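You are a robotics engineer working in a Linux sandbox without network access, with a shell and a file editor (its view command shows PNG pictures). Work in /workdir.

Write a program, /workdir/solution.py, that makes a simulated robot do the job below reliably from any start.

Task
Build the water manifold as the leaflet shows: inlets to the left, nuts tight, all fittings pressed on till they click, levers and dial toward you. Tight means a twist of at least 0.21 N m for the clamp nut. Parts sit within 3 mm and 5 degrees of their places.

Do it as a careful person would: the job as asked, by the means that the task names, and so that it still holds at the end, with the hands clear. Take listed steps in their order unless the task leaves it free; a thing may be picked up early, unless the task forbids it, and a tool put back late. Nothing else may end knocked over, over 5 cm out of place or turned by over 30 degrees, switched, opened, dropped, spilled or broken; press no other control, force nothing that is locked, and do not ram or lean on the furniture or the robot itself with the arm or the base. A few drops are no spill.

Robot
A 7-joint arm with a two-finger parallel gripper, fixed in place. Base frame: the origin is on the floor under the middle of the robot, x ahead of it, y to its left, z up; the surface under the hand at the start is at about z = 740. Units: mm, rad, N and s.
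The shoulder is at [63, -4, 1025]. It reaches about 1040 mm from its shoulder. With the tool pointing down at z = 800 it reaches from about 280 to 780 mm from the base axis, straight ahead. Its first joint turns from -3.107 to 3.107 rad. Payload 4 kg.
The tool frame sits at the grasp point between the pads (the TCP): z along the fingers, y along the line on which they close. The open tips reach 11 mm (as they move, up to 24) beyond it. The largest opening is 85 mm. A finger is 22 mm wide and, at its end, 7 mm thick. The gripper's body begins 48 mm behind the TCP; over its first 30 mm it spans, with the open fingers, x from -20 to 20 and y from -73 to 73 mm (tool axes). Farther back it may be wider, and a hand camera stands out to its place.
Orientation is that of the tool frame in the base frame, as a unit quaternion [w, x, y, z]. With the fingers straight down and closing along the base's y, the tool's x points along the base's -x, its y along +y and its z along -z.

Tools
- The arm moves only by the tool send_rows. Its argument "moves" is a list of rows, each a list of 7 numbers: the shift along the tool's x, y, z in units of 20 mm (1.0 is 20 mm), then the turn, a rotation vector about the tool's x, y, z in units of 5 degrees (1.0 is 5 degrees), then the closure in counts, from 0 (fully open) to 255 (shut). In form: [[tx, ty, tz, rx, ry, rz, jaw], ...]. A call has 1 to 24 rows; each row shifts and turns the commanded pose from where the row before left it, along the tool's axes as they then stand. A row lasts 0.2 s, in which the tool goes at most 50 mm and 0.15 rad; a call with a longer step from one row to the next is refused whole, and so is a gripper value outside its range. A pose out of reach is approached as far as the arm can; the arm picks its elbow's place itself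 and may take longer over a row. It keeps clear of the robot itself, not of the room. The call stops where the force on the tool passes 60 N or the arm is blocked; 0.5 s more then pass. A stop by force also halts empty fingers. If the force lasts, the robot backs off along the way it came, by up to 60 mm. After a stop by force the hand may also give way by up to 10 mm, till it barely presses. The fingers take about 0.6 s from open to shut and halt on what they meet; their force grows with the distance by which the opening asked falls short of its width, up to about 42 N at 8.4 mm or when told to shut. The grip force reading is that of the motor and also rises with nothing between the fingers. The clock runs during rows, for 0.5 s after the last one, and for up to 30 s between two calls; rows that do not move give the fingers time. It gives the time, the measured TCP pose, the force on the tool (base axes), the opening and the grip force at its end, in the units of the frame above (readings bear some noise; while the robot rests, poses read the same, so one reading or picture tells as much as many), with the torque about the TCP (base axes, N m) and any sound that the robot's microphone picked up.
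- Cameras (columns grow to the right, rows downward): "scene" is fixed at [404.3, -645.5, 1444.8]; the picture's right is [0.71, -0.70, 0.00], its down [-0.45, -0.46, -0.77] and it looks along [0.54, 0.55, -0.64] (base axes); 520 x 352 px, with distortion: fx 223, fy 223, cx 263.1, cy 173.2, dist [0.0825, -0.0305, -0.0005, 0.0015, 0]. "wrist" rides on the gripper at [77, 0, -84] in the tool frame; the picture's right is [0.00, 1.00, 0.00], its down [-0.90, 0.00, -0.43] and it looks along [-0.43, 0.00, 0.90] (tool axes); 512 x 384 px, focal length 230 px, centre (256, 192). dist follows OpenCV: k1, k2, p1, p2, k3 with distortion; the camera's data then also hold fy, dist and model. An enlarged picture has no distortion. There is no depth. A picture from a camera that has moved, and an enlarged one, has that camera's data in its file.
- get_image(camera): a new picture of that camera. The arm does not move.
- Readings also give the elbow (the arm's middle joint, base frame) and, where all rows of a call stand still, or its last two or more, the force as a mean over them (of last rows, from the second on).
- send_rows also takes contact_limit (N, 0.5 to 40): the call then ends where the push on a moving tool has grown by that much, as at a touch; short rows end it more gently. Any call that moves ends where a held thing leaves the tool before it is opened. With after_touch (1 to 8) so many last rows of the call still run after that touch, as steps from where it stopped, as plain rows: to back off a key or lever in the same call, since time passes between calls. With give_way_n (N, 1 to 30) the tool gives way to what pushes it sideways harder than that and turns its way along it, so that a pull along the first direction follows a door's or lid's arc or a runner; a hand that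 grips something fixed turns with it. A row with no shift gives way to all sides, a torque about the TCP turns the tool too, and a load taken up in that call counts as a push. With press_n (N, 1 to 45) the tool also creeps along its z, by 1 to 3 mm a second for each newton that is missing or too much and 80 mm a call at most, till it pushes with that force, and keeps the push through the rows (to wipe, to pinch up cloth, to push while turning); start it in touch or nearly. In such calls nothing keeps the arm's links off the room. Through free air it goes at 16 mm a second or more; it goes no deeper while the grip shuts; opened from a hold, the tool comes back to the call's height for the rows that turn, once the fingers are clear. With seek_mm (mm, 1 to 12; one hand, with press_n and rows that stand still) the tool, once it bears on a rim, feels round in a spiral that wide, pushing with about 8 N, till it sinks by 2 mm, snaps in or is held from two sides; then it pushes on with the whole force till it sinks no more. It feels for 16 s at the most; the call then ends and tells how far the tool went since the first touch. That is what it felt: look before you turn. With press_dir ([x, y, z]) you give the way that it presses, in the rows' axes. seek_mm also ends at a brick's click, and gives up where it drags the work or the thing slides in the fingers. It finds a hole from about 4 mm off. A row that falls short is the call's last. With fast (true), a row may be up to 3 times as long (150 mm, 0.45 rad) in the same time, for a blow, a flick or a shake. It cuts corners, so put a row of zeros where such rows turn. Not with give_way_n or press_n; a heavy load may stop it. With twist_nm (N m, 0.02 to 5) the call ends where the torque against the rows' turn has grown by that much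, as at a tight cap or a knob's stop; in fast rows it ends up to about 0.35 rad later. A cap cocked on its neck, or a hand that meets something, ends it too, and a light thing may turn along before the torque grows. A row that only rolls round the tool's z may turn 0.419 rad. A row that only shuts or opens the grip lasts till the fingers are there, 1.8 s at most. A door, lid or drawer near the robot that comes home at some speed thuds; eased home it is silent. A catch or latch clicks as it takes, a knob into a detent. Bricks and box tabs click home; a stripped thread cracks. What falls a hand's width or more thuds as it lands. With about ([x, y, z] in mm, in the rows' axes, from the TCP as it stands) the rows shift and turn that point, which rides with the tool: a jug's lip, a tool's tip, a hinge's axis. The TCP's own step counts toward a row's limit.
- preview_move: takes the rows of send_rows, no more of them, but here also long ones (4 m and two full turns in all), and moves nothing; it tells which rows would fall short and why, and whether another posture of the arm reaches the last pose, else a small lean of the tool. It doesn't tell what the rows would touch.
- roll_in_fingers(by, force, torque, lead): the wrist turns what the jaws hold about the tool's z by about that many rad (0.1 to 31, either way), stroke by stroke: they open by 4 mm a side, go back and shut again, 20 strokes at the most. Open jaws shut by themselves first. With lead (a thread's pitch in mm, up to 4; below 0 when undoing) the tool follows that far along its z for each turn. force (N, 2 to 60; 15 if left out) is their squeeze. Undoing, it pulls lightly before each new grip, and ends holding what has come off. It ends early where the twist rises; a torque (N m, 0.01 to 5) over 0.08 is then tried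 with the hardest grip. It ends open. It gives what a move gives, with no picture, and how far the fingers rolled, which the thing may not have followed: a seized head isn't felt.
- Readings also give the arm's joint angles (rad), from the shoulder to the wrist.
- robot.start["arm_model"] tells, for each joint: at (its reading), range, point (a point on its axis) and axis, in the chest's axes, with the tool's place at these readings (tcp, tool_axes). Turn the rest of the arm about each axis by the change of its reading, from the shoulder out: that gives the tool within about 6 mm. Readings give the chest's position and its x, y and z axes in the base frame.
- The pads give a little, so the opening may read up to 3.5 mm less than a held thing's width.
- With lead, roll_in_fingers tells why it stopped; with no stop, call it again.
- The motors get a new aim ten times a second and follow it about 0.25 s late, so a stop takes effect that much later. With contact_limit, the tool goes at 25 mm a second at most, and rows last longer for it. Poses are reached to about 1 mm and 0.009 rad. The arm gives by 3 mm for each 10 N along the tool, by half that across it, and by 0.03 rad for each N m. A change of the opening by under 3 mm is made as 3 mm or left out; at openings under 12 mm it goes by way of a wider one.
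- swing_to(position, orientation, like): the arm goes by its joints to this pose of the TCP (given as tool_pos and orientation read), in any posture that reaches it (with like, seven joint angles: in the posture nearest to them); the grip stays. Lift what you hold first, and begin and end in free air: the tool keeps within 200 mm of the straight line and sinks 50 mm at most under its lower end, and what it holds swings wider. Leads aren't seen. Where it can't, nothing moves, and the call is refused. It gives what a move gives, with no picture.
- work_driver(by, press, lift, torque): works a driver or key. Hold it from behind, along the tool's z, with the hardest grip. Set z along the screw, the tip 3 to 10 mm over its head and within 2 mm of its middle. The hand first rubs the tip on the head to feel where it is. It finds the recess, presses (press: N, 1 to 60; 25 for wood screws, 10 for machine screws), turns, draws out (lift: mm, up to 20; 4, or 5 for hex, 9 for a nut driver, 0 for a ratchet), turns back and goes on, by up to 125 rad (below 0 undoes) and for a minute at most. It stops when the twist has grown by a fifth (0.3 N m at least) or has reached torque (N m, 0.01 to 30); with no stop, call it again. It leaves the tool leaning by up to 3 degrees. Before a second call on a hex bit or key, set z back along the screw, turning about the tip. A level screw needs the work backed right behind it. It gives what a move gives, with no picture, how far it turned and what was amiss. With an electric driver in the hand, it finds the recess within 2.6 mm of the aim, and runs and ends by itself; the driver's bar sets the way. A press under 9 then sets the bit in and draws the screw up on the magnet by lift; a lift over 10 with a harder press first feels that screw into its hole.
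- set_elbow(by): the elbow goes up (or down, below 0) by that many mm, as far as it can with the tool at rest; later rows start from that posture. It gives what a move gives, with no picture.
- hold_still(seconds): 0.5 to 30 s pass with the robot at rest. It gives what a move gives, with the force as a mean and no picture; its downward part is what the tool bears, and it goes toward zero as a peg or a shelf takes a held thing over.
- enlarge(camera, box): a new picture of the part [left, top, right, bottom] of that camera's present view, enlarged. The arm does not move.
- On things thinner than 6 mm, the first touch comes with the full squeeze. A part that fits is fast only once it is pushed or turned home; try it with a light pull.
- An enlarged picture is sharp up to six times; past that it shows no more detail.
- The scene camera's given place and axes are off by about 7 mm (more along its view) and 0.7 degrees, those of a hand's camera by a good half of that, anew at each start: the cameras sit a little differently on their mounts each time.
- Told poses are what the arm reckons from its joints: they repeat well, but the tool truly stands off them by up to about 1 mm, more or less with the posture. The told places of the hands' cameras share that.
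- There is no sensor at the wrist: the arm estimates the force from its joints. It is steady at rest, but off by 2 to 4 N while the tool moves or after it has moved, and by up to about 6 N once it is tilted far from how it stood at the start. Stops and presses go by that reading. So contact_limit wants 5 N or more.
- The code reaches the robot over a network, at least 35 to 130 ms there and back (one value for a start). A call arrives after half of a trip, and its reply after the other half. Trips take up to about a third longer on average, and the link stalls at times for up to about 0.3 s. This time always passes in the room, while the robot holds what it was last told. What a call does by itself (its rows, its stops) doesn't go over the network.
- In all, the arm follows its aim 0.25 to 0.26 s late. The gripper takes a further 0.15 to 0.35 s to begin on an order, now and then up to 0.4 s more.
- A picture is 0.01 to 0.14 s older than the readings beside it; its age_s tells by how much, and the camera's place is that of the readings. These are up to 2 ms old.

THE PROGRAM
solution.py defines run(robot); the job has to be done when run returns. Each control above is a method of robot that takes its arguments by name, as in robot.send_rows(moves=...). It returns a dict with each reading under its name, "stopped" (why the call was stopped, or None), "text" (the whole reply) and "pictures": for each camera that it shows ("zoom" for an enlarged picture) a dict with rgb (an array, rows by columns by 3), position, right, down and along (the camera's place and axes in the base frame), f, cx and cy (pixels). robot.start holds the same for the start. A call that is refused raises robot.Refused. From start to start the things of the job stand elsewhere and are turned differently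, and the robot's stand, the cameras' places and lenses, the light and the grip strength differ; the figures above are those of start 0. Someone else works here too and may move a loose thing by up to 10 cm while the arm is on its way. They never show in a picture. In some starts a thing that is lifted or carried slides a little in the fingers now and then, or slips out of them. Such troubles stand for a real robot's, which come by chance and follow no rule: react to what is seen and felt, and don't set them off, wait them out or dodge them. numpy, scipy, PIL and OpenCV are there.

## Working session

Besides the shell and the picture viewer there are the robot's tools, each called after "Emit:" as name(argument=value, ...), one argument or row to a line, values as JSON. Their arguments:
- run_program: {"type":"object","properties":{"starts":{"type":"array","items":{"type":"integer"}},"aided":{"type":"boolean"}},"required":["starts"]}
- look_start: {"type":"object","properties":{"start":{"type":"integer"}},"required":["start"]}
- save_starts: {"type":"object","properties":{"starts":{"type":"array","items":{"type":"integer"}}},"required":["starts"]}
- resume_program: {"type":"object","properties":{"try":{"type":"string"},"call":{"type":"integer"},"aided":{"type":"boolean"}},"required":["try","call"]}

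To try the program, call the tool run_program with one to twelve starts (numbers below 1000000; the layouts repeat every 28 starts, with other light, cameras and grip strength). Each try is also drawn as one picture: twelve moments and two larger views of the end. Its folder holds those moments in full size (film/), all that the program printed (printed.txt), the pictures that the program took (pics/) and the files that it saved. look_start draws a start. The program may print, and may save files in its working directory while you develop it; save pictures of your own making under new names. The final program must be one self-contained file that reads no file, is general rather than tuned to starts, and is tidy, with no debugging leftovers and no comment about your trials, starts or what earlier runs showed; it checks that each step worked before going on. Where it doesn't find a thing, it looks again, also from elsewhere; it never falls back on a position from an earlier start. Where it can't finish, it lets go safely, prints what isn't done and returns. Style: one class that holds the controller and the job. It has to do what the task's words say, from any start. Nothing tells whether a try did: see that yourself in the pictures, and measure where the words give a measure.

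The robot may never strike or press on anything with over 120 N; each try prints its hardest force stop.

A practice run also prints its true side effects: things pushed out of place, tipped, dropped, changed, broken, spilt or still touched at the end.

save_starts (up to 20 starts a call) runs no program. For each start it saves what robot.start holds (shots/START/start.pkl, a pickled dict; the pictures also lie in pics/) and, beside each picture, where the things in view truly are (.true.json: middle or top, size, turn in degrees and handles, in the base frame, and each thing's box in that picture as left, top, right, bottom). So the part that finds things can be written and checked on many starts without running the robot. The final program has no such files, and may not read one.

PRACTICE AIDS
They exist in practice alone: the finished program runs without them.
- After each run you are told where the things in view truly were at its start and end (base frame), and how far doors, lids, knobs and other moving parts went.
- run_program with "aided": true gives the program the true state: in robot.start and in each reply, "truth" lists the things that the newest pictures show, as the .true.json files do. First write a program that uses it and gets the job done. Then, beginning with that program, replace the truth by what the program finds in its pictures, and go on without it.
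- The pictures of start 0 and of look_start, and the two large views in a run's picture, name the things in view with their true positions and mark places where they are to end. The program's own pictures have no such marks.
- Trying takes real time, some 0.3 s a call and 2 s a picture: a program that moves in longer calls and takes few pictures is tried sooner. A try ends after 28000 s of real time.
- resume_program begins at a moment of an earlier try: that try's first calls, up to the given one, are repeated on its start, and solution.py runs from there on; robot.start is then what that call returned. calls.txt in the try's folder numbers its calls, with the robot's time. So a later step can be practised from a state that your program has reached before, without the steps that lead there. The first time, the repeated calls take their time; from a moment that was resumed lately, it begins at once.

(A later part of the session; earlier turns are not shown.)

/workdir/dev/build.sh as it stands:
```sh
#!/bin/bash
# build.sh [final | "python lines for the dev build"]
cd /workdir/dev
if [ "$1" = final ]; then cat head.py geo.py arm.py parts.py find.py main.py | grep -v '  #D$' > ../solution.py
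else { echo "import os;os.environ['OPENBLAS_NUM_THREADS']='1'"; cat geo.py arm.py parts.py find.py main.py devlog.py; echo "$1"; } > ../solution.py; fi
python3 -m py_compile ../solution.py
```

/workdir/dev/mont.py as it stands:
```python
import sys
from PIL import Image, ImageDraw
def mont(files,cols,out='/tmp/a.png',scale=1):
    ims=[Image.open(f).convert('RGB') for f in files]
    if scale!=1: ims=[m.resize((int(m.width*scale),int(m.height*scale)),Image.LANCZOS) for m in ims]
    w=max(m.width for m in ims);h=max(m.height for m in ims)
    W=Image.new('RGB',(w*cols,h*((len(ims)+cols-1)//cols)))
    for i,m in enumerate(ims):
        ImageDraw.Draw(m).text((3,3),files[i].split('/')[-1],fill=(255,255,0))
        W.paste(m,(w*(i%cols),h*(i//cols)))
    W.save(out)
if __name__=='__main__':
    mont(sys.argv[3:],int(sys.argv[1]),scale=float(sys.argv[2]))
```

```bash
cd /workdir; cut -c1-220 runs/023_start0/log.txt
```

```text
#23 26s p15 find board ((0.59 0.85) (0.37 0.54) (0.41 0.47) (0.35 0.45) (0.26 0.24) (0.26 0.19))
#23 26s p15 find red bar ((0.60 0.64) (0.43 0.52) (0.37 0.57) (0.34 0.36) (0.31 0.33) (0.26 0.19))
#23 26s p15 find blue bar ((0.60 0.65) (0.42 0.42) (0.35 0.44) (0.35 0.39) (0.26 0.23))
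#23 26s p15 find leaflet ((0.70 0.96) (0.70 0.96) (0.70 0.69) (0.70 0.54) (0.70 0.51) (0.70 0.49) (0.70 0.48) (0.70 0.46) (0.70 0.45))
#37 57s p20 calibrate -0.44 [1.0 -3.1 -1.1 -0.3 0.2 0.2 -0.1 -1.8 -0.3] 0.76 7
#37 57s p20 find red valve ((0.70 0.95) (0.73 0.85) (0.71 0.86) (0.69 0.80) (0.43 0.42) (0.42 0.38) (0.40 0.35) (0.31 0.28) (0.34 0.24))
#37 57s p20 find blue valve ((0.68 0.90) (0.66 0.86) (0.66 0.80) (0.53 0.75) (0.46 0.71) (0.42 0.46) (0.41 0.42) (0.28 0.50) (0.41 0.38) (0.37 0.38))
#37 57s p20 find gauge ((0.53 0.84) (0.51 0.48) (0.51 0.41) (0.49 0.30) (0.39 0.38) (0.24 0.05))
#37 57s p20 find nut ((0.80 0.97) (0.74 0.78) (0.43 0.44) (0.48 0.36) (0.40 0.38) (0.40 0.27) (0.45 0.20))
#37 57s p20 find cap ((0.56 0.91) (0.63 0.78) (0.48 0.37) (0.36 0.46) (0.46 0.34) (0.44 0.21) (0.32 0.23))
#37 57s p20 find strap ((0.71 1.00) (0.67 0.71) (0.40 0.65) (0.41 0.47) (0.37 0.39) (0.40 0.30) (0.37 0.33))
#37 57s p20 == step 0 red bar cpu 12.69
#37 57s p20 plan red bar [626.9 53.1 762.1] mount yaw -89 lean 0 w 40 q [0.5 -0.3 0.8 -1.2]
#39 65s p21 plan red bar [625.9 54.3 762.1] mount yaw -89 lean 0 w 40 q [0.5 -0.4 1.1 -1.3]
#44 72s p21 pick red bar 26.00 [-0.2 0.4 0.8 0.1 -0.1 0.0]
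#50 79s p22 grasp red bar [0.1 -0.2 0.5 -0.9 -1.8 -0.4] 0.85
#50 79s p22 aim red bar [501.8 50.8 763.4] [0.4 0.1 -0.0] 0.94
#55 86s p22 enter red bar (0 0) 10.74 21.70 [-0.4 -0.1] [0.7 0.5 -4.4]
#58 88s p23 grasp red bar [0.1 0.1 0.4 -0.7 -5.5 0.2] 0.79
#58 88s p23 aim red bar [501.7 50.9 763.4] [0.3 0.3 -0.0] 0.90
#63 96s p23 enter red bar (0 0) 22.03 21.70 [-1.1 0.1] [-1.2 -0.9 4.2]
#69 102s p24 inspect red bar [0.2 -0.2 -1.1 -0.0 0.1 -0.0] 0.60
#69 102s p24 == step 1 blue bar cpu 13.51
#69 102s p24 plan blue bar [570.2 53.4 762.1] mount yaw -89 lean 0 w 40 q [0.7 -0.2 0.9 -1.5]
#71 104s p25 plan blue bar [569.2 53.3 762.1] mount yaw -89 lean 0 w 32 q [0.6 -0.4 1.0 -1.3]
#76 111s p25 pick blue bar 26.00 [-0.2 0.1 -0.2 -0.3 -0.0 0.2]
#82 118s p26 grasp blue bar [0.0 -0.4 0.1 -0.8 -0.6 -0.4] 0.81
#82 118s p26 aim blue bar [421.2 50.7 763.4] [-0.2 0.1 0.0] 0.96
#87 126s p26 enter blue bar (0 0) 21.44 21.70 [-0.3 -0.1] [-1.5 0.2 0.3]
#91 130s p27 inspect blue bar [0.8 0.2 0.1 -0.2 -0.0 0.2] 0.65
#91 130s p27 == step 2 strap cpu 14.07
#91 130s p27 plan strap [578.9 -199.7 744.6] mount yaw 3 lean 0 w 37 q [0.6 -0.3 0.8 -1.4]
#94 135s p29 plan strap [578.2 -200.4 744.6] mount yaw 3 lean 0 w 37 q [0.1 -0.1 1.0 0.5]
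#102 146s p29 pick strap 22.10 [0.1 -0.1 -0.3 -0.0 0.2 0.0]
#108 153s p31 grasp strap [-0.0 -0.1 0.6 -0.1 -0.2 0.0] 0.93
#108 153s p31 aim strap [462.1 200.3 789.4] [0.9 -0.3 -0.0] 0.85
#113 162s p31 enter strap (0 0) 25.76 25.20 [-0.2 0.4] [-0.8 -0.3 4.9]
#119 167s p33 inspect strap [-0.3 0.3 -0.8 -0.0 -0.1 0.3] 1.00
#119 167s p33 == step 3 strap cpu 14.63
#119 167s p33 plan strap [579.8 360.3 744.6] mount yaw -48 lean 0 w 37 q [0.2 -0.1 1.0 -0.4]
#122 170s p35 plan strap [579.7 359.5 744.6] mount yaw -48 lean 0 w 37 q [0.3 -0.3 1.3 -1.3]
#130 180s p35 pick strap 22.10 [0.3 -0.0 -0.0 0.0 0.0 -0.3]
#137 190s p37 grasp strap [0.3 -0.1 1.1 -0.0 -0.4 -0.2] 0.88
#137 190s p37 aim strap [462.2 -100.0 789.4] [0.6 -0.6 0.0] 0.84
#140 193s p37 enter strap (0 0) 0.40 25.20 [0.8 -0.3] [0.0 1.0 0.6]
#145 196s p39 grasp strap [-0.0 -0.0 -0.3 0.0 0.2 0.0] 0.94
#145 196s p39 aim strap [462.2 -100.0 789.4] [0.6 -0.5 0.0] 0.87
#150 202s p39 enter strap (0 0) -0.24 25.20 [0.7 0.1] [0.1 0.4 1.7]
#154 204s p41 grasp strap [-0.2 0.1 -0.3 0.1 -0.2 0.0] 0.89
#154 204s p41 aim strap [462.0 -100.1 789.4] [0.4 -0.7 0.0] 0.86
#159 210s p41 enter strap (1 0) -0.30 25.20 [0.4 -0.1] [-0.5 0.5 1.3]
#163 212s p43 grasp strap [0.3 -0.2 0.2 -0.0 -0.0 -0.1] 0.90
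#163 212s p43 aim strap [462.5 -100.0 789.4] [0.9 -0.6 0.0] 0.79
#168 220s p43 enter strap (-1 0) 25.76 25.20 [0.7 0.6] [0.2 1.3 2.0]
#173 225s p45 inspect strap [0.3 -0.5 -0.2 -0.0 0.0 0.4] 1.00
#173 225s p45 == step 4 nut cpu 15.63
#173 225s p45 TROUBLE RuntimeError('dev stop') ((build 1547) (step 1600))
#174 228s p45 end
```

```bash
cd /workdir/runs/023_start0; ls fits | awk -F_ '$1>=50 && $1<=69' ; python3 ../../dev/mont.py 2 1.3 $(ls fits/0050* fits/0058* | head -6)
```

```text
0050_078_redbar_85.jpg
0050_079_board_94.jpg
0058_080_redbar_62.jpg
0058_081_redbar_79.jpg
0058_082_board_90.jpg
0069_083_board_88.jpg
0069_084_redbar_60.jpg
```

View /tmp/a.png

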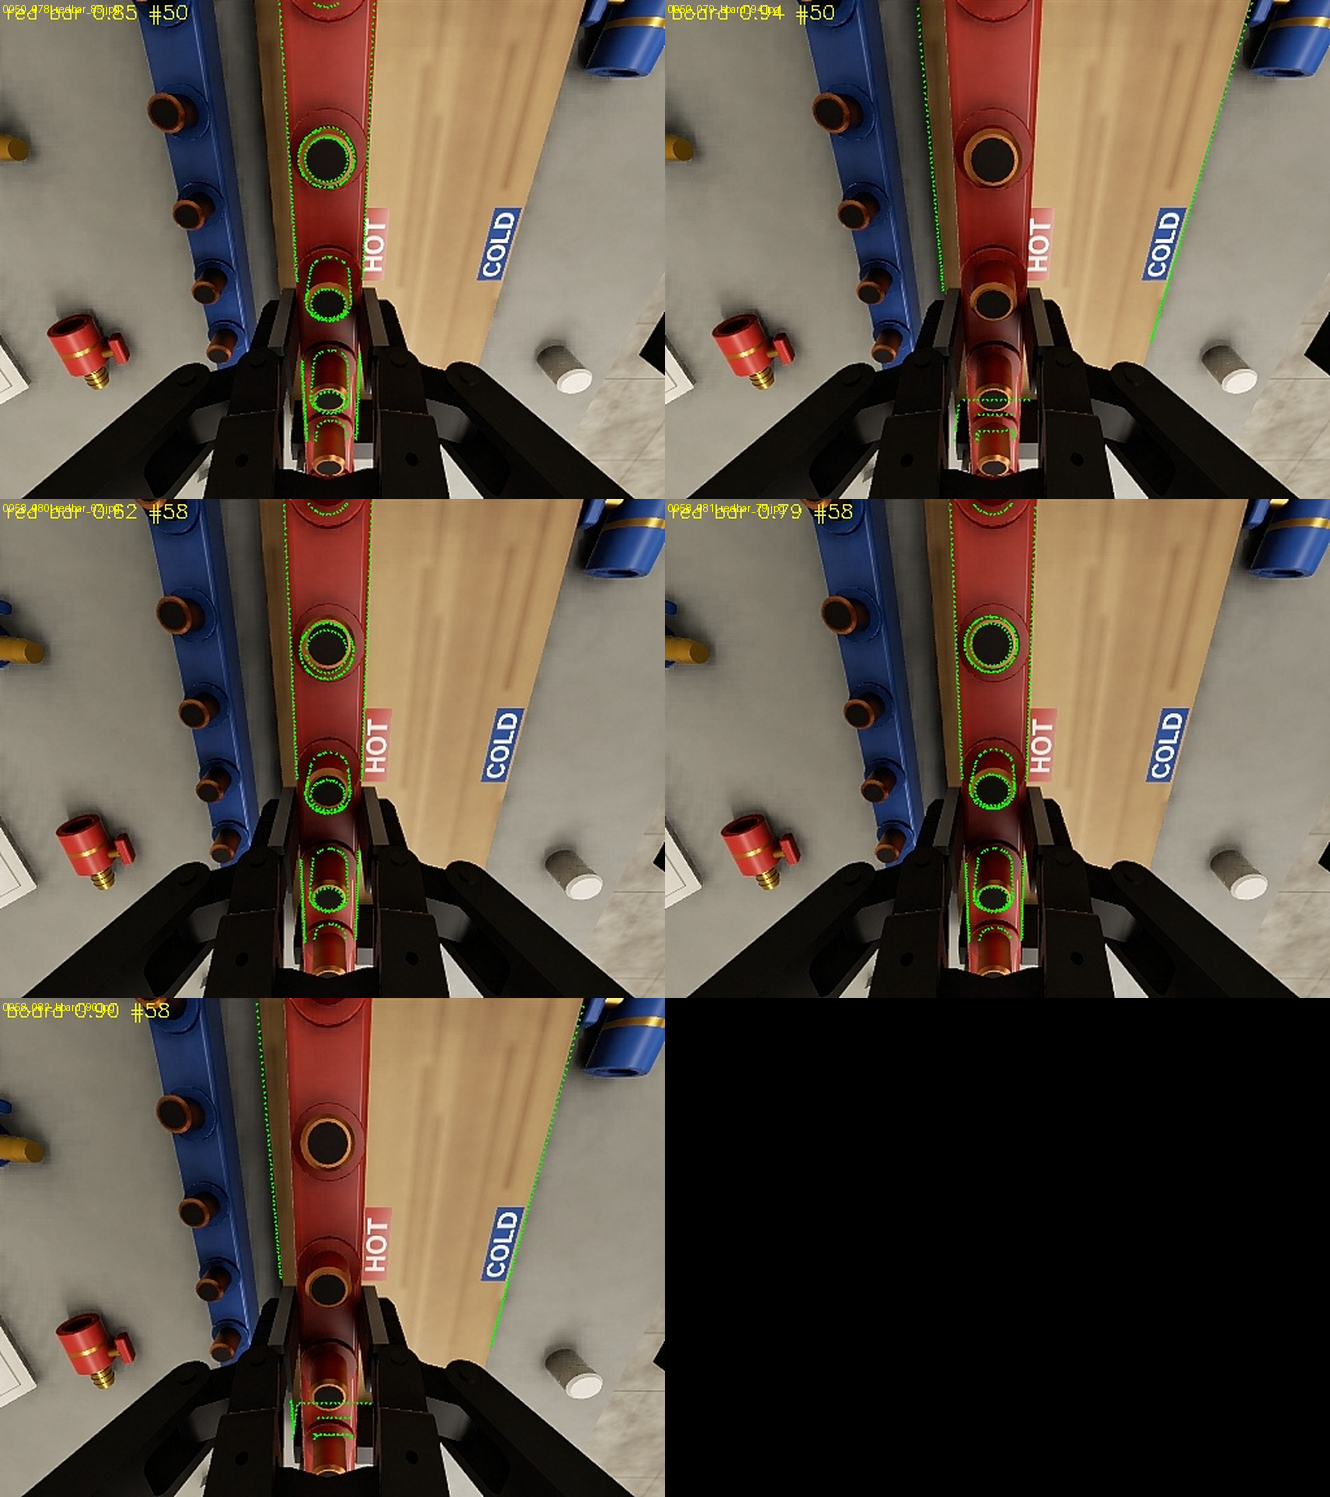

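```bash
cd /workdir; dev/build.sh ""
```

```text
(no output)
```

Emit:
run_program(
  starts=[0,19],
)

```text
start 0: the program ran to its end; ended at 969 s after 443 calls; force stops 0; side effects: mf hot4 is still touched; picture: runs/024_start0/film.png
truly, at the start (base frame, mm): red manifold bar middle [625.0, 53.0, 762.0], turned -90.0 degrees; blue manifold bar middle [568.0, 53.0, 762.0], turned -90.0 degrees; clamp strap middle [578.0, 359.0, 745.0], turned -48.0 degrees; clamp strap middle [577.0, -201.0, 745.0], turned -177.0 degrees; red push-fit valve middle [453.0, 433.0, 751.0], turned -12.0 degrees; red push-fit valve middle [683.0, 542.0, 751.0], turned -56.0 degrees; white stop cap middle [321.0, 275.0, 753.0], turned -38.0 degrees; red push-fit valve middle [712.0, 467.0, 751.0], turned 0.0 degrees; red push-fit valve middle [675.0, 138.0, 751.0], turned -178.0 degrees; white stop cap middle [320.0, 154.0, 753.0], turned -30.0 degrees; blue push-fit valve middle [457.0, -201.0, 751.0], turned 180.0 degrees; blue push-fit valve middle [693.0, -18.0, 751.0], turned -100.0 degrees; blue push-fit valve middle [364.0, -73.0, 751.0], turned -8.0 degrees; pressure gauge middle [371.0, -135.0, 751.0], turned 8.0 degrees; blue push-fit valve middle [477.0, -382.0, 751.0], turned -92.0 degrees; blue push-fit valve middle [448.0, -139.0, 753.0], turned -98.0 degrees
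truly, at the end (base frame, mm): red manifold bar middle [501.0, 62.0, 786.0], turned -90.0 degrees; blue manifold bar middle [420.0, 64.0, 786.0], turned -90.0 degrees; clamp strap middle [461.0, -100.0, 795.0], turned 0.0 degrees; clamp strap middle [461.0, 200.0, 795.0], turned -180.0 degrees; red push-fit valve middle [453.0, 433.0, 751.0], turned -12.0 degrees; red push-fit valve middle [683.0, 542.0, 751.0], turned -56.0 degrees; white stop cap middle [321.0, 275.0, 753.0], turned -38.0 degrees; red push-fit valve middle [712.0, 467.0, 751.0], turned 0.0 degrees; red push-fit valve middle [497.0, 160.0, 910.0], turned -89.0 degrees; white stop cap middle [320.0, 154.0, 753.0], turned -30.0 degrees; blue push-fit valve middle [457.0, -201.0, 751.0], turned 180.0 degrees; blue push-fit valve middle [693.0, -18.0, 751.0], turned -100.0 degrees; blue push-fit valve middle [364.0, -73.0, 751.0], turned -8.0 degrees; pressure gauge middle [371.0, -135.0, 751.0], turned 8.0 degrees; blue push-fit valve middle [477.0, -382.0, 751.0], turned -92.0 degrees; blue push-fit valve middle [448.0, -139.0, 753.0], turned -98.0 degrees
Not finished: the red valve would not go in. Still to be put in: red valve, red valve, red valve, red valve, cap, cap, blue valve, blue valve, blue valve, blue valve, blue valve, gauge
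troubles 16 calls 443 t 968 cpu 20 wall 899

start 19: the program ran to its end; ended at 2319 s after 1401 calls; force stops 0; side effects: none; picture: runs/024_start19/film.png
truly, at the start (base frame, mm): red manifold bar middle [652.0, 162.0, 762.0], turned 87.0 degrees; blue manifold bar middle [580.0, 93.0, 762.0], turned -91.0 degrees; clamp strap middle [596.0, 579.0, 745.0], turned -22.0 degrees; clamp strap middle [695.0, -107.0, 745.0], turned -57.0 degrees; red push-fit valve middle [658.0, 422.0, 751.0], turned -126.0 degrees; red push-fit valve middle [567.0, 487.0, 751.0], turned -143.0 degrees; white stop cap middle [595.0, 393.0, 753.0], turned -13.0 degrees; red push-fit valve middle [467.0, 421.0, 751.0], turned 99.0 degrees; red push-fit valve middle [349.0, 532.0, 751.0], turned 87.0 degrees; white stop cap middle [431.0, 494.0, 753.0], turned 133.0 degrees; blue push-fit valve middle [357.0, -349.0, 751.0], turned -176.0 degrees; blue push-fit valve middle [341.0, -36.0, 751.0], turned 155.0 degrees; blue push-fit valve middle [362.0, -198.0, 751.0], turned -80.0 degrees; pressure gauge middle [478.0, -316.0, 751.0], turned 6.0 degrees; blue push-fit valve middle [600.0, -269.0, 751.0], turned 62.0 degrees; blue push-fit valve middle [556.0, -186.0, 751.0], turned -63.0 degrees
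truly, at the end (base frame, mm): red manifold bar middle [501.0, 113.0, 786.0], turned -90.0 degrees; blue manifold bar middle [421.0, 113.0, 786.0], turned -90.0 degrees; clamp strap middle [461.0, -50.0, 795.0], turned 0.0 degrees; clamp strap middle [461.0, 250.0, 795.0], turned 0.0 degrees; red push-fit valve middle [494.0, 210.0, 822.0], turned -89.0 degrees; red push-fit valve middle [494.0, 34.0, 822.0], turned -91.0 degrees; white stop cap middle [501.0, 122.0, 806.0], turned 50.0 degrees; red push-fit valve middle [494.0, 78.0, 822.0], turned -90.0 degrees; red push-fit valve middle [494.0, 166.0, 822.0], turned -90.0 degrees; white stop cap middle [501.0, -10.0, 806.0], turned -167.0 degrees; blue push-fit valve middle [414.0, 165.0, 822.0], turned -89.0 degrees; blue push-fit valve middle [414.0, 121.0, 822.0], turned -89.0 degrees; blue push-fit valve middle [414.0, 33.0, 822.0], turned -89.0 degrees; pressure gauge middle [478.0, -316.0, 751.0], turned 6.0 degrees; blue push-fit valve middle [560.0, -200.0, 751.0], turned 89.0 degrees; blue push-fit valve middle [414.0, 209.0, 822.0], turned -90.0 degrees
Not finished: the blue valve would not go in. Still to be put in: blue valve, gauge
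troubles 10 calls 1401 t 2319 cpu 50 wall 2072
```

```bash
cd /workdir; sed -n '/step 4/,$p' runs/024_start0/log.txt | cut -c1-200 | head -60
```

```text
#147 201s p39 == step 4 nut cpu 13.10
#147 201s p39 plan nut [591.8 -362.1 748.6] mount yaw 54 lean 0 w 44 q [0.2 -0.1 0.9 0.3]
#150 205s p41 plan nut [591.7 -362.3 748.6] mount yaw 55 lean 0 w 44 q [-0.1 0.1 1.3 1.5]
#155 213s p41 pick nut 31.90 [-0.0 0.3 0.2 0.0 0.0 -0.0]
#161 221s p43 grasp nut [0.3 0.4 0.4 0.8 -1.1 0.2] 0.95
#161 221s p43 aim nut [461.9 200.2 799.4] [0.6 -0.3 -0.0] 0.86
#166 228s p43 enter nut (0 0) 7.70 15.20 [-0.3 0.2] [0.4 1.1 1.0]
#167 295s p43 roll 5.00 None 16.41
#168 356s p43 roll 3.30 None 12.57
#169 410s p43 roll 2.90 the twist at the wrist rose to the torque asked for 8.74
#173 412s p45 inspect nut [-0.1 -0.5 0.3 0.0 -0.0 37.3] 0.90
#173 412s p45 == step 5 nut cpu 13.76
#173 412s p45 plan nut [382.9 410.8 748.6] mount yaw 29 lean 0 w 44 q [0.7 -0.3 1.1 -2.0]
#176 418s p47 plan nut [382.9 409.9 748.6] mount yaw 35 lean 0 w 44 q [-0.0 0.0 1.0 -0.4]
#183 427s p47 pick nut 31.90 [-0.4 0.0 -0.0 -0.0 0.1 0.1]
#189 436s p49 grasp nut [0.7 0.5 0.1 -0.0 0.2 0.0] 0.97
#189 436s p49 aim nut [462.2 -99.9 799.4] [0.6 -0.4 -0.0] 0.78
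#194 442s p49 enter nut (0 0) 7.90 15.20 [-0.0 0.1] [-0.6 0.0 -0.5]
#195 509s p49 roll 5.10 None 17.10
#196 569s p49 roll 3.10 None 12.57
#197 624s p49 roll 2.30 the twist at the wrist rose to the torque asked for 7.98
#201 627s p51 inspect nut [0.0 -0.6 0.8 0.0 0.1 -3.9] 0.92
#201 627s p51 == step 6 red valve cpu 14.47
#201 627s p51 plan red valve [676.3 139.0 750.0] (to [633.8 120.0 739.6] up) yaw 92 lean 25 w 28 q [0.6 -0.3 1.0 -1.3]
#205 634s p53 plan red valve [676.6 138.7 750.1] (to [633.8 120.0 739.6] up) yaw 92 lean 25 w 28 q [-0.0 0.4 1.7 1.1]
#213 645s p53 pick red valve 13.70 [-0.1 -0.1 0.8 -0.2 0.1 -0.2]
#219 656s p55 grasp red valve [-0.5 -1.1 1.6 1.8 -0.7 1.5] 0.90
#223 662s p55 down [0.3 -0.3 -0.0] [0.0 -0.1 0.1] [-1.0 0.7 1.0]
#226 666s p55 plan red valve [640.0 120.0 768.6] mount yaw 0 lean 0 w 28 q [0.8 0.2 1.6 -2.0]
#229 671s p57 plan red valve [640.0 121.2 768.6] mount yaw 0 lean 0 w 28 q [0.1 -0.1 1.2 -0.2]
#234 678s p57 pick red valve 13.70 [0.1 0.2 -0.4 0.2 0.2 -0.2]
#243 692s p59 grasp red valve [-0.5 0.1 -2.1 -0.2 -2.0 0.1] 0.83
#243 692s p59 aim red valve [501.8 159.8 792.4] [0.5 -0.5 -0.0] 0.70
#243 692s p59 TROUBLE InterruptedError() ((advance 1510) (put_in 1467) (enter 1367) (aim 1355))
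#248 700s p61 grasp red valve [0.5 0.1 2.1 0.0 1.5 -1.1] 0.85
#253 707s p61 down [-0.0 0.0 0.3] [0.1 0.7 -0.1] [-0.7 -0.4 -0.1]
#256 711s p61 plan red valve [640.0 120.0 768.6] mount yaw 30 lean 0 w 28 q [-0.0 0.0 1.2 0.3]
#258 711s p63 plan red valve [639.6 120.1 768.6] mount yaw 30 lean 0 w 28 q [-0.0 0.0 1.2 0.3]
#265 720s p63 pick red valve 13.70 [-0.6 -0.3 -0.0 0.2 -0.4 -0.3]
#272 731s p65 grasp red valve [-0.6 0.1 -1.9 -0.2 -2.0 0.6] 0.85
#272 731s p65 aim red valve [501.5 159.9 792.4] [0.2 -0.4 -0.0] 0.70
#272 731s p65 TROUBLE InterruptedError() ((advance 1510) (put_in 1467) (enter 1367) (aim 1355))
#277 739s p67 grasp red valve [0.4 0.2 2.2 0.1 1.4 0.1] 0.83
#280 744s p67 down [0.1 0.2 -0.2] [-0.1 -0.0 -0.2] [-0.1 1.3 1.3]
#283 748s p67 plan red valve [640.0 120.0 768.6] mount yaw 30 lean 0 w 28 q [-0.0 0.0 1.2 0.3]
#285 748s p69 plan red valve [639.5 119.6 768.6] mount yaw 29 lean 0 w 28 q [-0.0 0.0 1.2 0.3]
#292 757s p69 pick red valve 13.70 [0.4 0.3 -0.6 -0.1 0.1 0.2]
#299 767s p71 grasp red valve [-0.5 -0.0 -1.8 0.5 -1.7 -0.5] 0.86
#299 767s p71 aim red valve [501.8 159.8 792.4] [0.5 -0.4 -0.0] 0.71
#299 767s p71 TROUBLE InterruptedError() ((advance 1510) (put_in 1467) (enter 1367) (aim 1355))
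#304 780s p73 grasp red valve [0.6 0.0 2.2 0.3 1.2 -0.5] 0.86
#308 786s p73 down [0.3 0.0 0.1] [-0.5 0.4 -0.3] [-1.6 2.1 0.7]
#311 790s p73 plan red valve [640.0 120.0 768.6] mount yaw 30 lean 0 w 28 q [-0.2 0.1 1.2 0.2]
#313 790s p75 plan red valve [639.1 120.1 768.6] mount yaw 30 lean 0 w 28 q [-0.2 0.1 1.2 0.2]
#320 799s p75 pick red valve 13.70 [0.4 0.2 -0.7 0.1 -0.2 0.2]
#327 809s p77 grasp red valve [-0.5 0.1 -1.4 0.1 -1.8 0.4] 0.83
#327 809s p77 aim red valve [501.6 159.9 792.4] [0.3 -0.3 -0.0] 0.68
#327 809s p77 TROUBLE InterruptedError() ((advance 1510) (put_in 1467) (enter 1367) (aim 1355))
#332 818s p79 grasp red valve [0.5 0.2 1.6 0.2 1.2 0.5] 0.83
#335 822s p79 down [0.1 0.5 0.2] [0.2 -0.4 0.0] [-0.7 0.5 1.5]
```

```bash
cd /workdir; grep -v ' press \| find \| plan ' runs/024_start19/log.txt | cut -c1-170 | head -150
```

```text
#37 58s p20 calibrate -0.54 [3.3 -2.2 5.2 -0.5 0.3 0.2 -0.6 -6.3 -0.4] 0.78 7
#37 58s p20 == step 0 red bar cpu 11.35
#48 81s p21 pick red bar 26.10 [-0.4 -0.1 0.0 -0.1 0.2 0.1]
#50 84s p21   > send_rows stopped in row 4: the held thing left the tool; the commanded pose is now the measured one () [-1.4 0.6 1.2]
#50 84s p21 DROP red bar [652.1 173.3 866.8]
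#50 84s p21 TROUBLE InterruptedError() ((move 782) (send 772) (<genexpr> 772) (call 755))
#71 114s p28 pick red bar 26.10 [0.6 -0.6 0.1 0.0 0.2 -0.0]
#79 131s p29 grasp red bar [-0.5 -0.2 0.7 -0.8 -0.1 -0.2] 0.76
#79 131s p29 aim red bar [501.2 100.0 763.3] [0.2 -0.1 -0.0] 0.93
#84 139s p29 enter red bar (0 0) 22.20 21.70 [0.3 -0.0] [-1.4 0.1 6.1]
#90 145s p30 inspect red bar [0.2 -0.1 -0.7 -0.1 0.1 -0.1] 0.59
#90 145s p30 == step 1 blue bar cpu 15.25
#99 157s p31 pick blue bar 26.10 [-0.1 0.1 -0.7 -0.2 0.1 -0.0]
#104 163s p32 grasp blue bar [-0.5 -0.4 -0.3 -1.3 -0.2 -0.5] 0.80
#104 163s p32 aim blue bar [421.2 100.3 763.3] [0.2 0.0 -0.0] 1.00
#109 171s p32 enter blue bar (0 0) 20.55 21.70 [0.2 -0.5] [-1.4 -1.1 -0.9]
#113 175s p33 inspect blue bar [0.9 -0.2 1.1 0.1 0.0 0.1] 0.68
#113 175s p33 == step 2 strap cpu 15.61
#122 188s p35 pick strap 22.10 [0.8 0.3 -0.7 -0.0 -0.3 0.1]
#128 196s p37 grasp strap [0.6 -0.9 0.5 -0.3 -0.2 -0.1] 0.97
#128 196s p37 aim strap [461.3 250.3 789.3] [-0.0 0.2 -0.0] 0.91
#133 205s p37 enter strap (0 0) 25.41 25.20 [-0.0 0.4] [-0.3 -2.7 3.5]
#139 210s p39 inspect strap [-0.1 -0.5 -0.1 -0.0 0.2 -0.4] 1.00
#139 210s p39 == step 3 strap cpu 16.02
#164 246s p43 pick strap 22.10 [-0.3 0.1 -0.0 -0.3 0.0 0.2]
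#170 257s p45 grasp strap [0.5 -0.4 1.1 -0.2 -0.2 -0.0] 0.97
#173 262s p45 down [0.1 0.1 0.1] [0.2 0.3 -0.5] [1.2 0.6 -1.4]
#185 278s p47 pick strap 22.10 [0.4 0.1 0.2 0.3 0.2 -0.4]
#191 285s p49 grasp strap [-0.1 -0.9 1.9 -0.3 -0.5 -0.2] 0.94
#191 285s p49 aim strap [461.3 -50.1 789.3] [0.7 -0.2 0.0] 0.89
#196 294s p49 enter strap (0 0) 25.40 25.20 [0.2 0.1] [0.4 0.9 3.2]
#203 300s p51 inspect strap [-0.1 0.2 0.3 -0.0 0.1 0.1] 1.00
#203 300s p51 == step 4 nut cpu 17.41
#214 316s p53 pick nut 32.00 [-0.3 -0.2 0.8 -0.5 -0.1 0.2]
#223 331s p55 grasp nut [1.1 -0.5 0.4 0.3 0.1 -0.0] 0.90
#223 331s p55 aim nut [461.5 250.2 799.3] [0.2 0.0 0.0] 0.83
#228 337s p55 enter nut (0 0) 7.76 15.20 [-0.5 0.5] [-0.5 2.3 1.5]
#229 403s p55 roll 5.14 None 16.23
#230 465s p55 roll 3.14 None 12.57
#231 520s p55 roll 2.04 the twist at the wrist rose to the torque asked for 8.76
#235 523s p57 inspect nut [-0.1 0.7 1.2 -0.1 -0.1 52.4] 0.90
#235 523s p57 == step 5 nut cpu 18.18
#247 542s p59 pick nut 32.00 [0.7 0.3 -0.4 -0.1 -0.2 0.0]
#254 551s p61 grasp nut [0.3 -0.5 -0.4 0.0 0.2 0.2] 0.99
#254 551s p61 aim nut [461.3 -50.0 799.3] [0.7 -0.2 -0.0] 0.79
#259 557s p61 enter nut (0 0) 6.88 15.20 [-0.2 0.5] [2.2 -0.7 1.2]
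#260 624s p61 roll 5.02 None 16.93
#261 685s p61 roll 3.92 None 12.57
#262 739s p61 roll 2.82 the twist at the wrist rose to the torque asked for 8.31
#266 742s p63 inspect nut [0.5 -0.7 1.5 0.0 0.0 42.8] 0.92
#266 742s p63 == step 6 red valve cpu 18.98
#274 755s p65 pick red valve 13.50 [0.4 1.2 -0.3 0.4 0.1 0.2]
#280 765s p67 grasp red valve [-0.8 0.2 1.8 1.1 0.4 0.7] 0.92
#283 771s p67 down [0.3 0.1 0.2] [0.5 -0.2 -0.1] [0.3 -0.7 0.7]
#295 788s p69 pick red valve 13.50 [0.3 0.0 -0.3 -0.1 -0.0 -0.0]
#303 801s p71 grasp red valve [-0.1 0.3 -0.0 -0.6 -1.0 -0.1] 0.82
#303 801s p71 aim red valve [502.1 209.8 792.3] [0.4 -0.1 -0.0] 0.65
#308 807s p71 enter red valve (0 0) 5.66 16.00 [-0.2 -0.0] [0.5 -0.9 1.3]
#315 814s p71   > send_rows None (heard: snap) [-0.2 1.2 14.9]
#322 821s p73 inspect red valve [-0.1 0.2 2.2 0.0 0.2 0.6] 0.93
#322 821s p73 == step 7 red valve cpu 20.36
#334 842s p75 pick red valve 24.80 [0.1 -0.3 0.1 -0.1 -0.2 -0.3]
#336 845s p75   > send_rows stopped in row 4: the held thing left the tool; the commanded pose is now the measured one () [-1.1 2.9 2.3]
#336 845s p75 DROP red valve [335.2 528.2 862.8]
#336 845s p75 TROUBLE InterruptedError() ((move 782) (send 772) (<genexpr> 772) (call 755))
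#350 867s p80 pick red valve 13.50 [0.4 0.7 -0.1 0.1 -0.1 0.0]
#357 881s p82 grasp red valve [-0.0 -1.2 -0.1 0.1 -0.2 2.1] 0.90
#360 886s p82 down [-0.2 0.2 0.1] [-0.5 0.4 0.3] [0.5 -1.5 1.9]
#371 905s p84 pick red valve 13.50 [0.5 -0.2 -0.7 0.1 -0.1 0.0]
#378 914s p86 grasp red valve [0.1 -0.7 0.1 0.8 0.4 1.7] 0.86
#378 914s p86 aim red valve [501.1 166.2 792.3] [-0.5 0.3 -0.0] 0.52
#383 921s p86 enter red valve (0 0) 8.64 16.00 [0.1 -0.0] [-0.5 -1.1 -1.6]
#390 928s p86   > send_rows None (heard: snap) [1.2 0.5 15.5]
#397 934s p88 inspect red valve [-0.1 -0.2 0.3 -0.1 -0.0 0.9] 0.83
#397 934s p88 == step 8 red valve cpu 22.64
#405 946s p90 pick red valve 24.40 [0.2 -0.0 -0.0 0.0 -0.0 0.1]
#410 950s p92 grasp red valve [-0.3 -0.4 1.1 -0.8 0.6 0.2] 0.96
#413 955s p92 down [0.1 0.1 -0.2] [-0.4 -0.1 0.0] [2.1 1.0 -0.7]
#427 974s p94 pick red valve 13.50 [-0.0 0.1 -0.7 0.3 -0.2 -0.1]
#433 984s p96 grasp red valve [-0.5 -0.1 2.1 -1.6 -1.3 -0.7] 0.94
#437 990s p96 down [0.3 -0.1 -0.0] [0.2 0.4 -0.2] [1.4 -0.8 -0.8]
#451 1011s p98 pick red valve 13.50 [0.2 -1.0 -0.0 -0.3 -0.2 0.3]
#457 1020s p100 grasp red valve [0.3 -0.5 1.3 -0.1 0.6 -0.7] 0.89
#457 1020s p100 aim red valve [501.2 77.6 792.3] [0.1 -0.2 0.0] 0.56
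#462 1027s p100 enter red valve (0 0) 6.04 16.00 [-0.1 0.2] [-0.6 0.2 3.4]
#471 1036s p100   > send_rows None (heard: snap) [-0.4 0.6 22.3]
#478 1043s p102 inspect red valve [-0.1 0.1 0.1 -0.1 -0.0 1.2] 0.82
#478 1043s p102 == step 9 red valve cpu 24.30
#486 1057s p104 pick red valve 24.40 [-0.1 -0.5 -0.0 -0.0 -0.3 -0.3]
#488 1060s p104   > send_rows stopped in row 4: the held thing left the tool; the commanded pose is now the measured one (heard: thud) [0.8 1.9 1.0]
#488 1060s p104 DROP red valve [587.8 469.9 866.8]
#488 1060s p104 TROUBLE InterruptedError() ((move 782) (send 772) (<genexpr> 772) (call 755))
#506 1087s p109 pick red valve 13.50 [0.8 0.4 0.0 -0.0 -0.0 -0.0]
#512 1097s p111 grasp red valve [-0.1 -0.2 1.9 1.7 -1.7 1.2] 0.89
#515 1102s p111 down [0.1 0.2 0.0] [-0.1 -0.3 -0.6] [1.8 -0.7 0.9]
#529 1122s p113 pick red valve 13.50 [0.5 0.2 0.5 0.2 0.1 -0.3]
#535 1131s p115 grasp red valve [-0.1 -0.6 0.1 0.7 -0.1 0.3] 0.85
#535 1131s p115 aim red valve [500.4 34.0 792.3] [-0.5 0.1 -0.0] 0.53
#540 1138s p115 enter red valve (0 0) 4.66 16.00 [0.9 -0.1] [1.1 1.0 2.2]
#548 1146s p115   > send_rows None (heard: snap) [0.7 -0.7 17.8]
#555 1153s p117 inspect red valve [-0.1 -0.1 0.5 -0.1 -0.0 2.4] 0.85
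#565 1165s p119 inspect red valve [-0.0 -0.1 0.5 -0.2 -0.0 -0.1] 0.83
#565 1165s p119 == step 10 cap cpu 26.16
#573 1176s p121 pick cap 24.80 [0.3 -0.2 -0.1 0.0 0.1 0.0]
#579 1184s p123 grasp cap [1.1 -0.2 0.1 -0.2 -0.4 -0.0] 0.97
#579 1184s p123 aim cap [501.6 122.2 792.3] [0.3 0.3 -0.0] 0.48
#584 1191s p123 enter cap (0 0) 2.41 16.00 [0.3 0.2] [1.2 0.6 1.0]
#588 1193s p125 grasp cap [-0.2 -0.0 -0.3 0.0 -0.2 -0.0] 0.95
#588 1193s p125 aim cap [501.7 124.3 792.3] [0.4 2.5 -0.0] 0.45
#593 1199s p125 enter cap (0 0) -0.65 16.00 [-0.6 0.3] [0.9 -0.2 1.3]
#597 1201s p127 grasp cap [0.1 -0.1 0.3 -0.0 0.1 -0.0] 0.96
#597 1201s p127 aim cap [501.7 125.1 792.3] [0.4 3.2 -0.0] 0.51
#602 1208s p127 enter cap (1 0) -0.35 16.00 [0.3 0.3] [0.4 0.8 1.1]
#607 1211s p129 grasp cap [0.1 0.0 0.1 0.0 -0.2 0.0] 0.97
#607 1211s p129 aim cap [501.8 125.0 792.3] [0.5 3.2 -0.0] 0.53
#612 1217s p129 enter cap (-1 0) 1.44 16.00 [-0.2 -0.6] [0.7 1.1 0.5]
#616 1219s p131 grasp cap [-0.0 0.1 -0.5 -0.0 -0.1 0.0] 0.96
#616 1219s p131 aim cap [501.7 122.3 792.3] [0.3 0.4 -0.0] 0.45
#621 1225s p131 enter cap (0 1) 1.75 16.00 [-0.6 -0.1] [0.0 0.1 0.2]
#625 1227s p133 grasp cap [0.1 -0.2 0.2 0.1 0.1 -0.0] 0.92
#625 1227s p133 aim cap [501.5 122.2 792.3] [0.2 0.3 -0.0] 0.45
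#630 1235s p133 enter cap (0 -1) 14.43 16.00 [0.5 -0.1] [-0.4 -0.9 0.9]
#636 1241s p133   > send_rows None (heard: snap) [-2.3 -0.8 28.1]
#643 1248s p135 inspect cap [-0.1 0.4 1.7 -0.1 0.1 -0.7] 0.91
#643 1248s p135 == step 11 cap cpu 27.57
#652 1262s p137 pick cap 24.80 [-0.2 -0.6 -0.2 0.5 0.2 -0.4]
#659 1272s p139 grasp cap [0.4 -0.4 -0.5 -0.4 -0.3 0.1] 0.98
#659 1272s p139 aim cap [501.4 -7.7 792.3] [0.7 2.4 -0.0] 0.52
#664 1278s p139 enter cap (0 0) 0.43 16.00 [-0.0 -0.5] [0.1 -0.7 -0.2]
#668 1281s p141 grasp cap [0.3 -0.2 0.2 -0.1 0.0 0.1] 0.99
#668 1281s p141 aim cap [501.4 -9.4 792.3] [0.8 0.7 0.0] 0.56
#673 1287s p141 enter cap (0 0) 1.69 16.00 [0.2 -0.3] [0.2 -0.7 0.4]
#677 1289s p143 grasp cap [-0.3 0.1 0.0 0.0 -0.1 0.0] 0.98
#677 1289s p143 aim cap [501.3 -9.7 792.3] [0.7 0.4 0.0] 0.55
#682 1295s p143 enter cap (1 0) 1.54 16.00 [-0.3 -0.7] [-0.3 -0.4 0.9]
#686 1297s p145 grasp cap [0.3 0.0 -0.0 0.1 -0.0 0.1] 0.99
#686 1297s p145 aim cap [501.5 -10.0 792.3] [0.9 0.1 0.0] 0.56
#691 1305s p145 enter cap (-1 0) 14.40 16.00 [0.1 1.7] [-1.5 -0.9 0.1]
#697 1311s p145   > send_rows None (heard: snap) [-2.2 4.8 28.3]
#705 1318s p147 inspect cap [0.1 -0.4 1.7 -0.1 0.0 -1.4] 0.94
#705 1318s p147 == step 12 blue valve cpu 28.64
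#718 1342s p149 pick blue valve 13.50 [-0.6 0.2 -0.4 0.0 -0.0 0.3]
#724 1355s p151 grasp blue valve [-0.3 -0.5 2.1 0.3 -1.3 0.8] 0.96
#724 1355s p151 TROUBLE InterruptedError() ((do_step 1525) (advance 1508) (put_down 1310))
#730 1370s p153 grasp blue valve [-0.5 -0.4 -0.9 0.1 0.5 -0.0] 0.91
#733 1375s p153 down [-0.1 0.1 0.1] [0.4 -0.0 -0.7] [0.9 0.6 -1.4]
#744 1391s p155 pick blue valve 13.50 [0.4 0.0 -0.2 -0.1 0.1 0.0]
#751 1404s p157 grasp blue valve [0.3 0.1 -1.0 -0.4 0.1 0.4] 0.85
#751 1404s p157 aim blue valve [422.0 209.5 792.3] [0.0 -0.5 -0.0] 0.72
#756 1411s p157 enter blue valve (0 0) 3.07 16.00 [-0.0 -0.2] [-0.2 -0.8 2.5]
```

```bash
cd /workdir; sed -n '/step 13/,$p' runs/024_start19/log.txt | grep -v ' find ' | cut -c1-160 | awk '/step 16/{f=1} f||/TROUB|DROP|LOST|NOPATH|BLOCK|enter|inspect/' | head -70; tail -12 runs/024_start0/log.txt | cut -c1-160
```

```text
#793 1470s p163 TROUBLE InterruptedError() ((do_step 1525) (advance 1508) (put_down 1310))
#797 1485s p163 DROP blue valve [638.0 -95.5 921.1]
#797 1485s p163 TROUBLE InterruptedError() ((move 782) (send 772) (<genexpr> 772) (call 755))
#815 1511s p168 DROP blue valve [733.6 -102.9 865.5]
#815 1511s p168 TROUBLE InterruptedError() ((move 782) (send 772) (<genexpr> 772) (call 755))
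#863 1588s p179 enter blue valve (0 0) 2.93 16.00 [-0.1 -0.2] [1.0 2.2 1.2]
#880 1607s p181 inspect blue valve [-0.1 -0.1 -0.1 -0.0 0.1 0.7] 0.96
#944 1716s p193 enter blue valve (0 0) 3.72 16.00 [-0.2 -0.2] [0.0 -0.3 2.1]
#961 1734s p195 inspect blue valve [-0.1 -0.1 -0.4 0.0 0.0 1.0] 0.91
#1045 1874s p213 TROUBLE InterruptedError() ((advance 1510) (put_in 1467) (enter 1367) (aim 1355))
#1075 1926s p219 enter blue valve (0 0) 3.53 16.00 [-0.5 0.3] [-1.3 -1.4 2.9]
#1090 1943s p221 inspect blue valve [-0.1 0.1 0.2 0.1 0.1 0.7] 0.92
#1090 1943s p221 == step 16 blue valve cpu 38.82
#1090 1943s p221 plan blue valve [599.8 -270.5 749.9] (to [531.0 -205.9 752.0] lying) yaw -27 lean 0 w 40 q [-0.1 0.0 1.0 2.8]
#1094 1950s p223 plan blue valve [600.4 -269.4 749.9] (to [531.0 -205.9 752.0] lying) yaw -27 lean 0 w 40 q [0.7 -0.6 1.2 0.4]
#1099 1958s p223 pick blue valve 24.40 [-0.0 -0.1 -0.0 -0.2 -0.2 -0.2]
#1104 1963s p225 grasp blue valve [0.3 -0.4 1.2 -0.5 0.7 -0.0] 0.95
#1107 1968s p225 down [0.0 -0.3 0.1] [0.4 0.2 -0.3] [0.8 -1.5 -1.4]
#1110 1972s p225 plan blue valve [560.0 -200.0 750.0] (to [531.0 -205.9 752.0] lying) yaw 0 lean 0 w 40 q [0.6 -0.5 1.1 0.8]
#1112 1972s p227 plan blue valve [560.2 -200.9 749.8] (to [531.0 -205.9 752.0] lying) yaw 0 lean 0 w 40 q [0.6 -0.5 1.1 0.8]
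#1116 1979s p227 pick blue valve 24.40 [0.2 -0.5 0.1 0.2 0.3 0.4]
#1121 1983s p229 grasp blue valve [0.2 -0.5 1.7 0.1 1.0 0.2] 0.93
#1124 1988s p229 down [-0.0 0.1 -0.2] [-0.3 0.1 -0.6] [-0.4 1.4 0.1]
#1127 1992s p229 plan blue valve [560.0 -200.0 750.0] (to [531.0 -205.9 752.0] lying) yaw 0 lean 0 w 40 q [0.6 -0.5 1.1 0.8]
#1129 1992s p231 plan blue valve [559.7 -200.1 749.8] (to [531.0 -205.9 752.0] lying) yaw 0 lean 0 w 40 q [0.6 -0.5 1.1 0.8]
#1136 2002s p231 pick blue valve 24.40 [-0.0 0.7 -0.2 -0.1 0.2 0.3]
#1141 2006s p233 grasp blue valve [-0.3 -0.6 1.4 0.5 1.1 -0.5] 0.93
#1145 2012s p233 down [-0.1 -0.0 -0.1] [-0.1 -0.5 -1.1] [0.3 -1.6 -1.4]
#1148 2016s p233 plan blue valve [560.0 -200.0 750.0] (to [531.0 -205.9 752.0] lying) yaw 0 lean 0 w 40 q [0.6 -0.5 1.1 0.8]
#1150 2016s p235 plan blue valve [560.5 -200.9 749.8] (to [531.0 -205.9 752.0] lying) yaw 0 lean 0 w 40 q [0.6 -0.5 1.1 0.8]
#1157 2027s p235 pick blue valve 24.40 [-0.4 -0.8 -0.8 0.0 0.1 -0.1]
#1162 2030s p237 grasp blue valve [-0.1 -0.6 1.4 -0.0 1.0 -0.1] 0.95
#1165 2036s p237 down [-0.1 0.1 0.3] [-0.2 0.7 0.0] [-0.8 1.1 -1.5]
#1168 2040s p237 plan blue valve [560.0 -200.0 750.0] (to [531.0 -205.9 752.0] lying) yaw 0 lean 0 w 40 q [0.6 -0.5 1.1 0.8]
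#1170 2040s p239 plan blue valve [559.6 -199.2 749.8] (to [531.0 -205.9 752.0] lying) yaw 0 lean 0 w 40 q [0.6 -0.5 1.1 0.8]
#1177 2050s p239 pick blue valve 24.40 [-0.1 0.0 -0.1 0.0 0.0 -0.1]
#1182 2054s p241 grasp blue valve [0.3 -0.7 1.2 -0.1 0.7 -0.3] 0.93
#1185 2059s p241 down [0.3 0.2 0.4] [-0.5 0.1 -0.8] [2.9 2.7 0.1]
#1188 2064s p241 plan blue valve [560.0 -200.0 750.0] (to [531.0 -205.9 752.0] lying) yaw 0 lean 0 w 40 q [0.6 -0.5 1.1 0.8]
#1190 2064s p243 plan blue valve [558.9 -200.4 749.8] (to [531.0 -205.9 752.0] lying) yaw 0 lean 0 w 40 q [0.6 -0.5 1.1 0.8]
#1196 2073s p243 pick blue valve 24.40 [0.7 -0.0 -0.2 0.1 0.3 -0.0]
#1201 2077s p245 grasp blue valve [0.0 -0.6 1.3 0.3 0.8 -0.5] 0.94
#1204 2082s p245 down [0.1 0.1 -0.2] [0.1 -0.1 -0.5] [1.4 -0.7 -1.7]
#1207 2086s p245 plan blue valve [560.0 -200.0 750.0] (to [531.0 -205.9 752.0] lying) yaw 0 lean 0 w 40 q [0.6 -0.5 1.1 0.8]
#1209 2086s p247 plan blue valve [560.0 -200.2 749.8] (to [531.0 -205.9 752.0] lying) yaw -1 lean 0 w 40 q [0.6 -0.5 1.1 0.8]
#1216 2097s p247 pick blue valve 24.40 [0.2 0.1 -0.8 -0.1 0.0 -0.1]
#1221 2101s p249 grasp blue valve [0.0 -0.5 1.4 -0.5 1.0 -0.5] 0.95
#1224 2106s p249 down [-0.1 0.1 0.0] [0.7 -0.3 -0.9] [1.5 -0.6 2.7]
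#1227 2110s p249 plan blue valve [560.0 -200.0 750.0] (to [531.0 -205.9 752.0] lying) yaw 0 lean 0 w 40 q [0.6 -0.5 1.1 0.8]
#1229 2110s p251 plan blue valve [560.6 -200.3 749.9] (to [531.0 -205.9 752.0] lying) yaw 0 lean 0 w 40 q [0.6 -0.5 1.1 0.8]
#1236 2120s p251 pick blue valve 24.40 [-0.4 -0.4 -0.4 -0.1 0.0 -0.3]
#1241 2124s p253 grasp blue valve [0.1 -0.5 1.4 -0.6 1.1 0.1] 0.95
#1244 2129s p253 down [0.2 -0.3 0.3] [0.4 -0.6 -0.6] [1.1 0.8 -1.1]
#1247 2133s p253 plan blue valve [560.0 -200.0 750.0] (to [531.0 -205.9 752.0] lying) yaw 0 lean 0 w 40 q [0.7 -0.5 1.1 0.8]
#1249 2133s p255 plan blue valve [560.8 -200.2 749.9] (to [531.0 -205.9 752.0] lying) yaw 0 lean 0 w 40 q [0.7 -0.5 1.1 0.8]
#1254 2142s p255 pick blue valve 24.40 [0.6 -0.2 0.2 0.0 0.1 -0.4]
#1255 2143s p255   > send_rows stopped in row 4: the held thing left the tool; the commanded pose is now the measured one () [0.0 1.5 1.4]
#1255 2143s p255 DROP blue valve [536.4 -206.1 796.0]
#1255 2143s p255 TROUBLE InterruptedError() ((move 782) (send 772) (<genexpr> 772) (call 755))
#1261 2149s p258 plan blue valve [535.2 -191.9 749.8] (to [531.0 -205.9 752.0] lying) yaw -10 lean 0 w 40 q [0.9 -0.2 1.0 0.3]
#1264 2153s p260 plan blue valve [535.4 -191.1 749.8] (to [531.0 -205.9 752.0] lying) yaw -10 lean 0 w 40 q [0.7 -0.5 1.0 0.7]
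#1269 2161s p260 pick blue valve 24.40 [0.5 -0.5 0.1 0.1 0.1 -0.0]
#1274 2165s p262 grasp blue valve [0.5 -0.7 1.1 -0.2 1.0 -0.0] 0.93
#1277 2171s p262 down [-0.5 0.2 0.0] [-0.5 0.8 -0.6] [0.3 -2.1 0.6]
#1280 2175s p262 plan blue valve [560.0 -200.0 750.0] (to [531.0 -205.9 752.0] lying) yaw 0 lean 0 w 40 q [0.6 -0.5 1.1 0.8]
#1282 2175s p264 plan blue valve [559.1 -200.7 749.8] (to [531.0 -205.9 752.0] lying) yaw 0 lean 0 w 40 q [0.6 -0.5 1.1 0.8]
#1288 2184s p264 pick blue valve 24.40 [0.3 0.8 -0.8 0.1 0.1 -0.1]
#1293 2188s p266 grasp blue valve [-0.3 -0.5 1.4 -0.1 0.8 -0.5] 0.95
#1296 2193s p266 down [0.1 -0.0 -0.2] [-0.4 0.1 -0.1] [-0.4 1.4 -1.8]
#1299 2197s p266 plan blue valve [560.0 -200.0 750.0] (to [531.0 -205.9 752.0] lying) yaw 0 lean 0 w 40 q [0.7 -0.5 1.1 0.8]
#443 968s p103 TROUBLE InterruptedError() ((do_step 1523) (put_aside 1327) (put_down 1306) (travel 850))
#443 968s p103 NOPATH 20 [634.8 117.1 881.5]
#443 968s p103 TROUBLE InterruptedError() ((do_step 1523) (put_aside 1327) (put_down 1306) (travel 850))
#443 968s p103 NOPATH 20 [634.8 117.1 881.5]
#443 968s p103 TROUBLE InterruptedError() ((do_step 1523) (put_aside 1327) (put_down 1306) (travel 850))
#443 968s p103 NOPATH 20 [634.8 117.1 881.5]
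#443 968s p103 TROUBLE InterruptedError() ((do_step 1523) (put_aside 1327) (put_down 1306) (travel 850))
#443 968s p103 TROUBLE RuntimeError('the red valve would not go in') ((build 1548) (do_step 1530))
#443 968s p103 NOPATH 20 [634.8 117.1 881.5]
#443 968s p103 NOPATH 20 [634.8 117.1 881.5]
#443 968s p103 NOPATH 20 [634.8 117.1 881.5]
#443 968s p103 end
```

```bash
cd /workdir/runs/024_start19; python3 ../../dev/mont.py 3 0.9 fits/0588*redbar* fits/0579*redbar* fits/0659*redbar* fits/0322*redvalve* fits/0378*redbar* fits/0643*cap*
```

```text
(no output)
```

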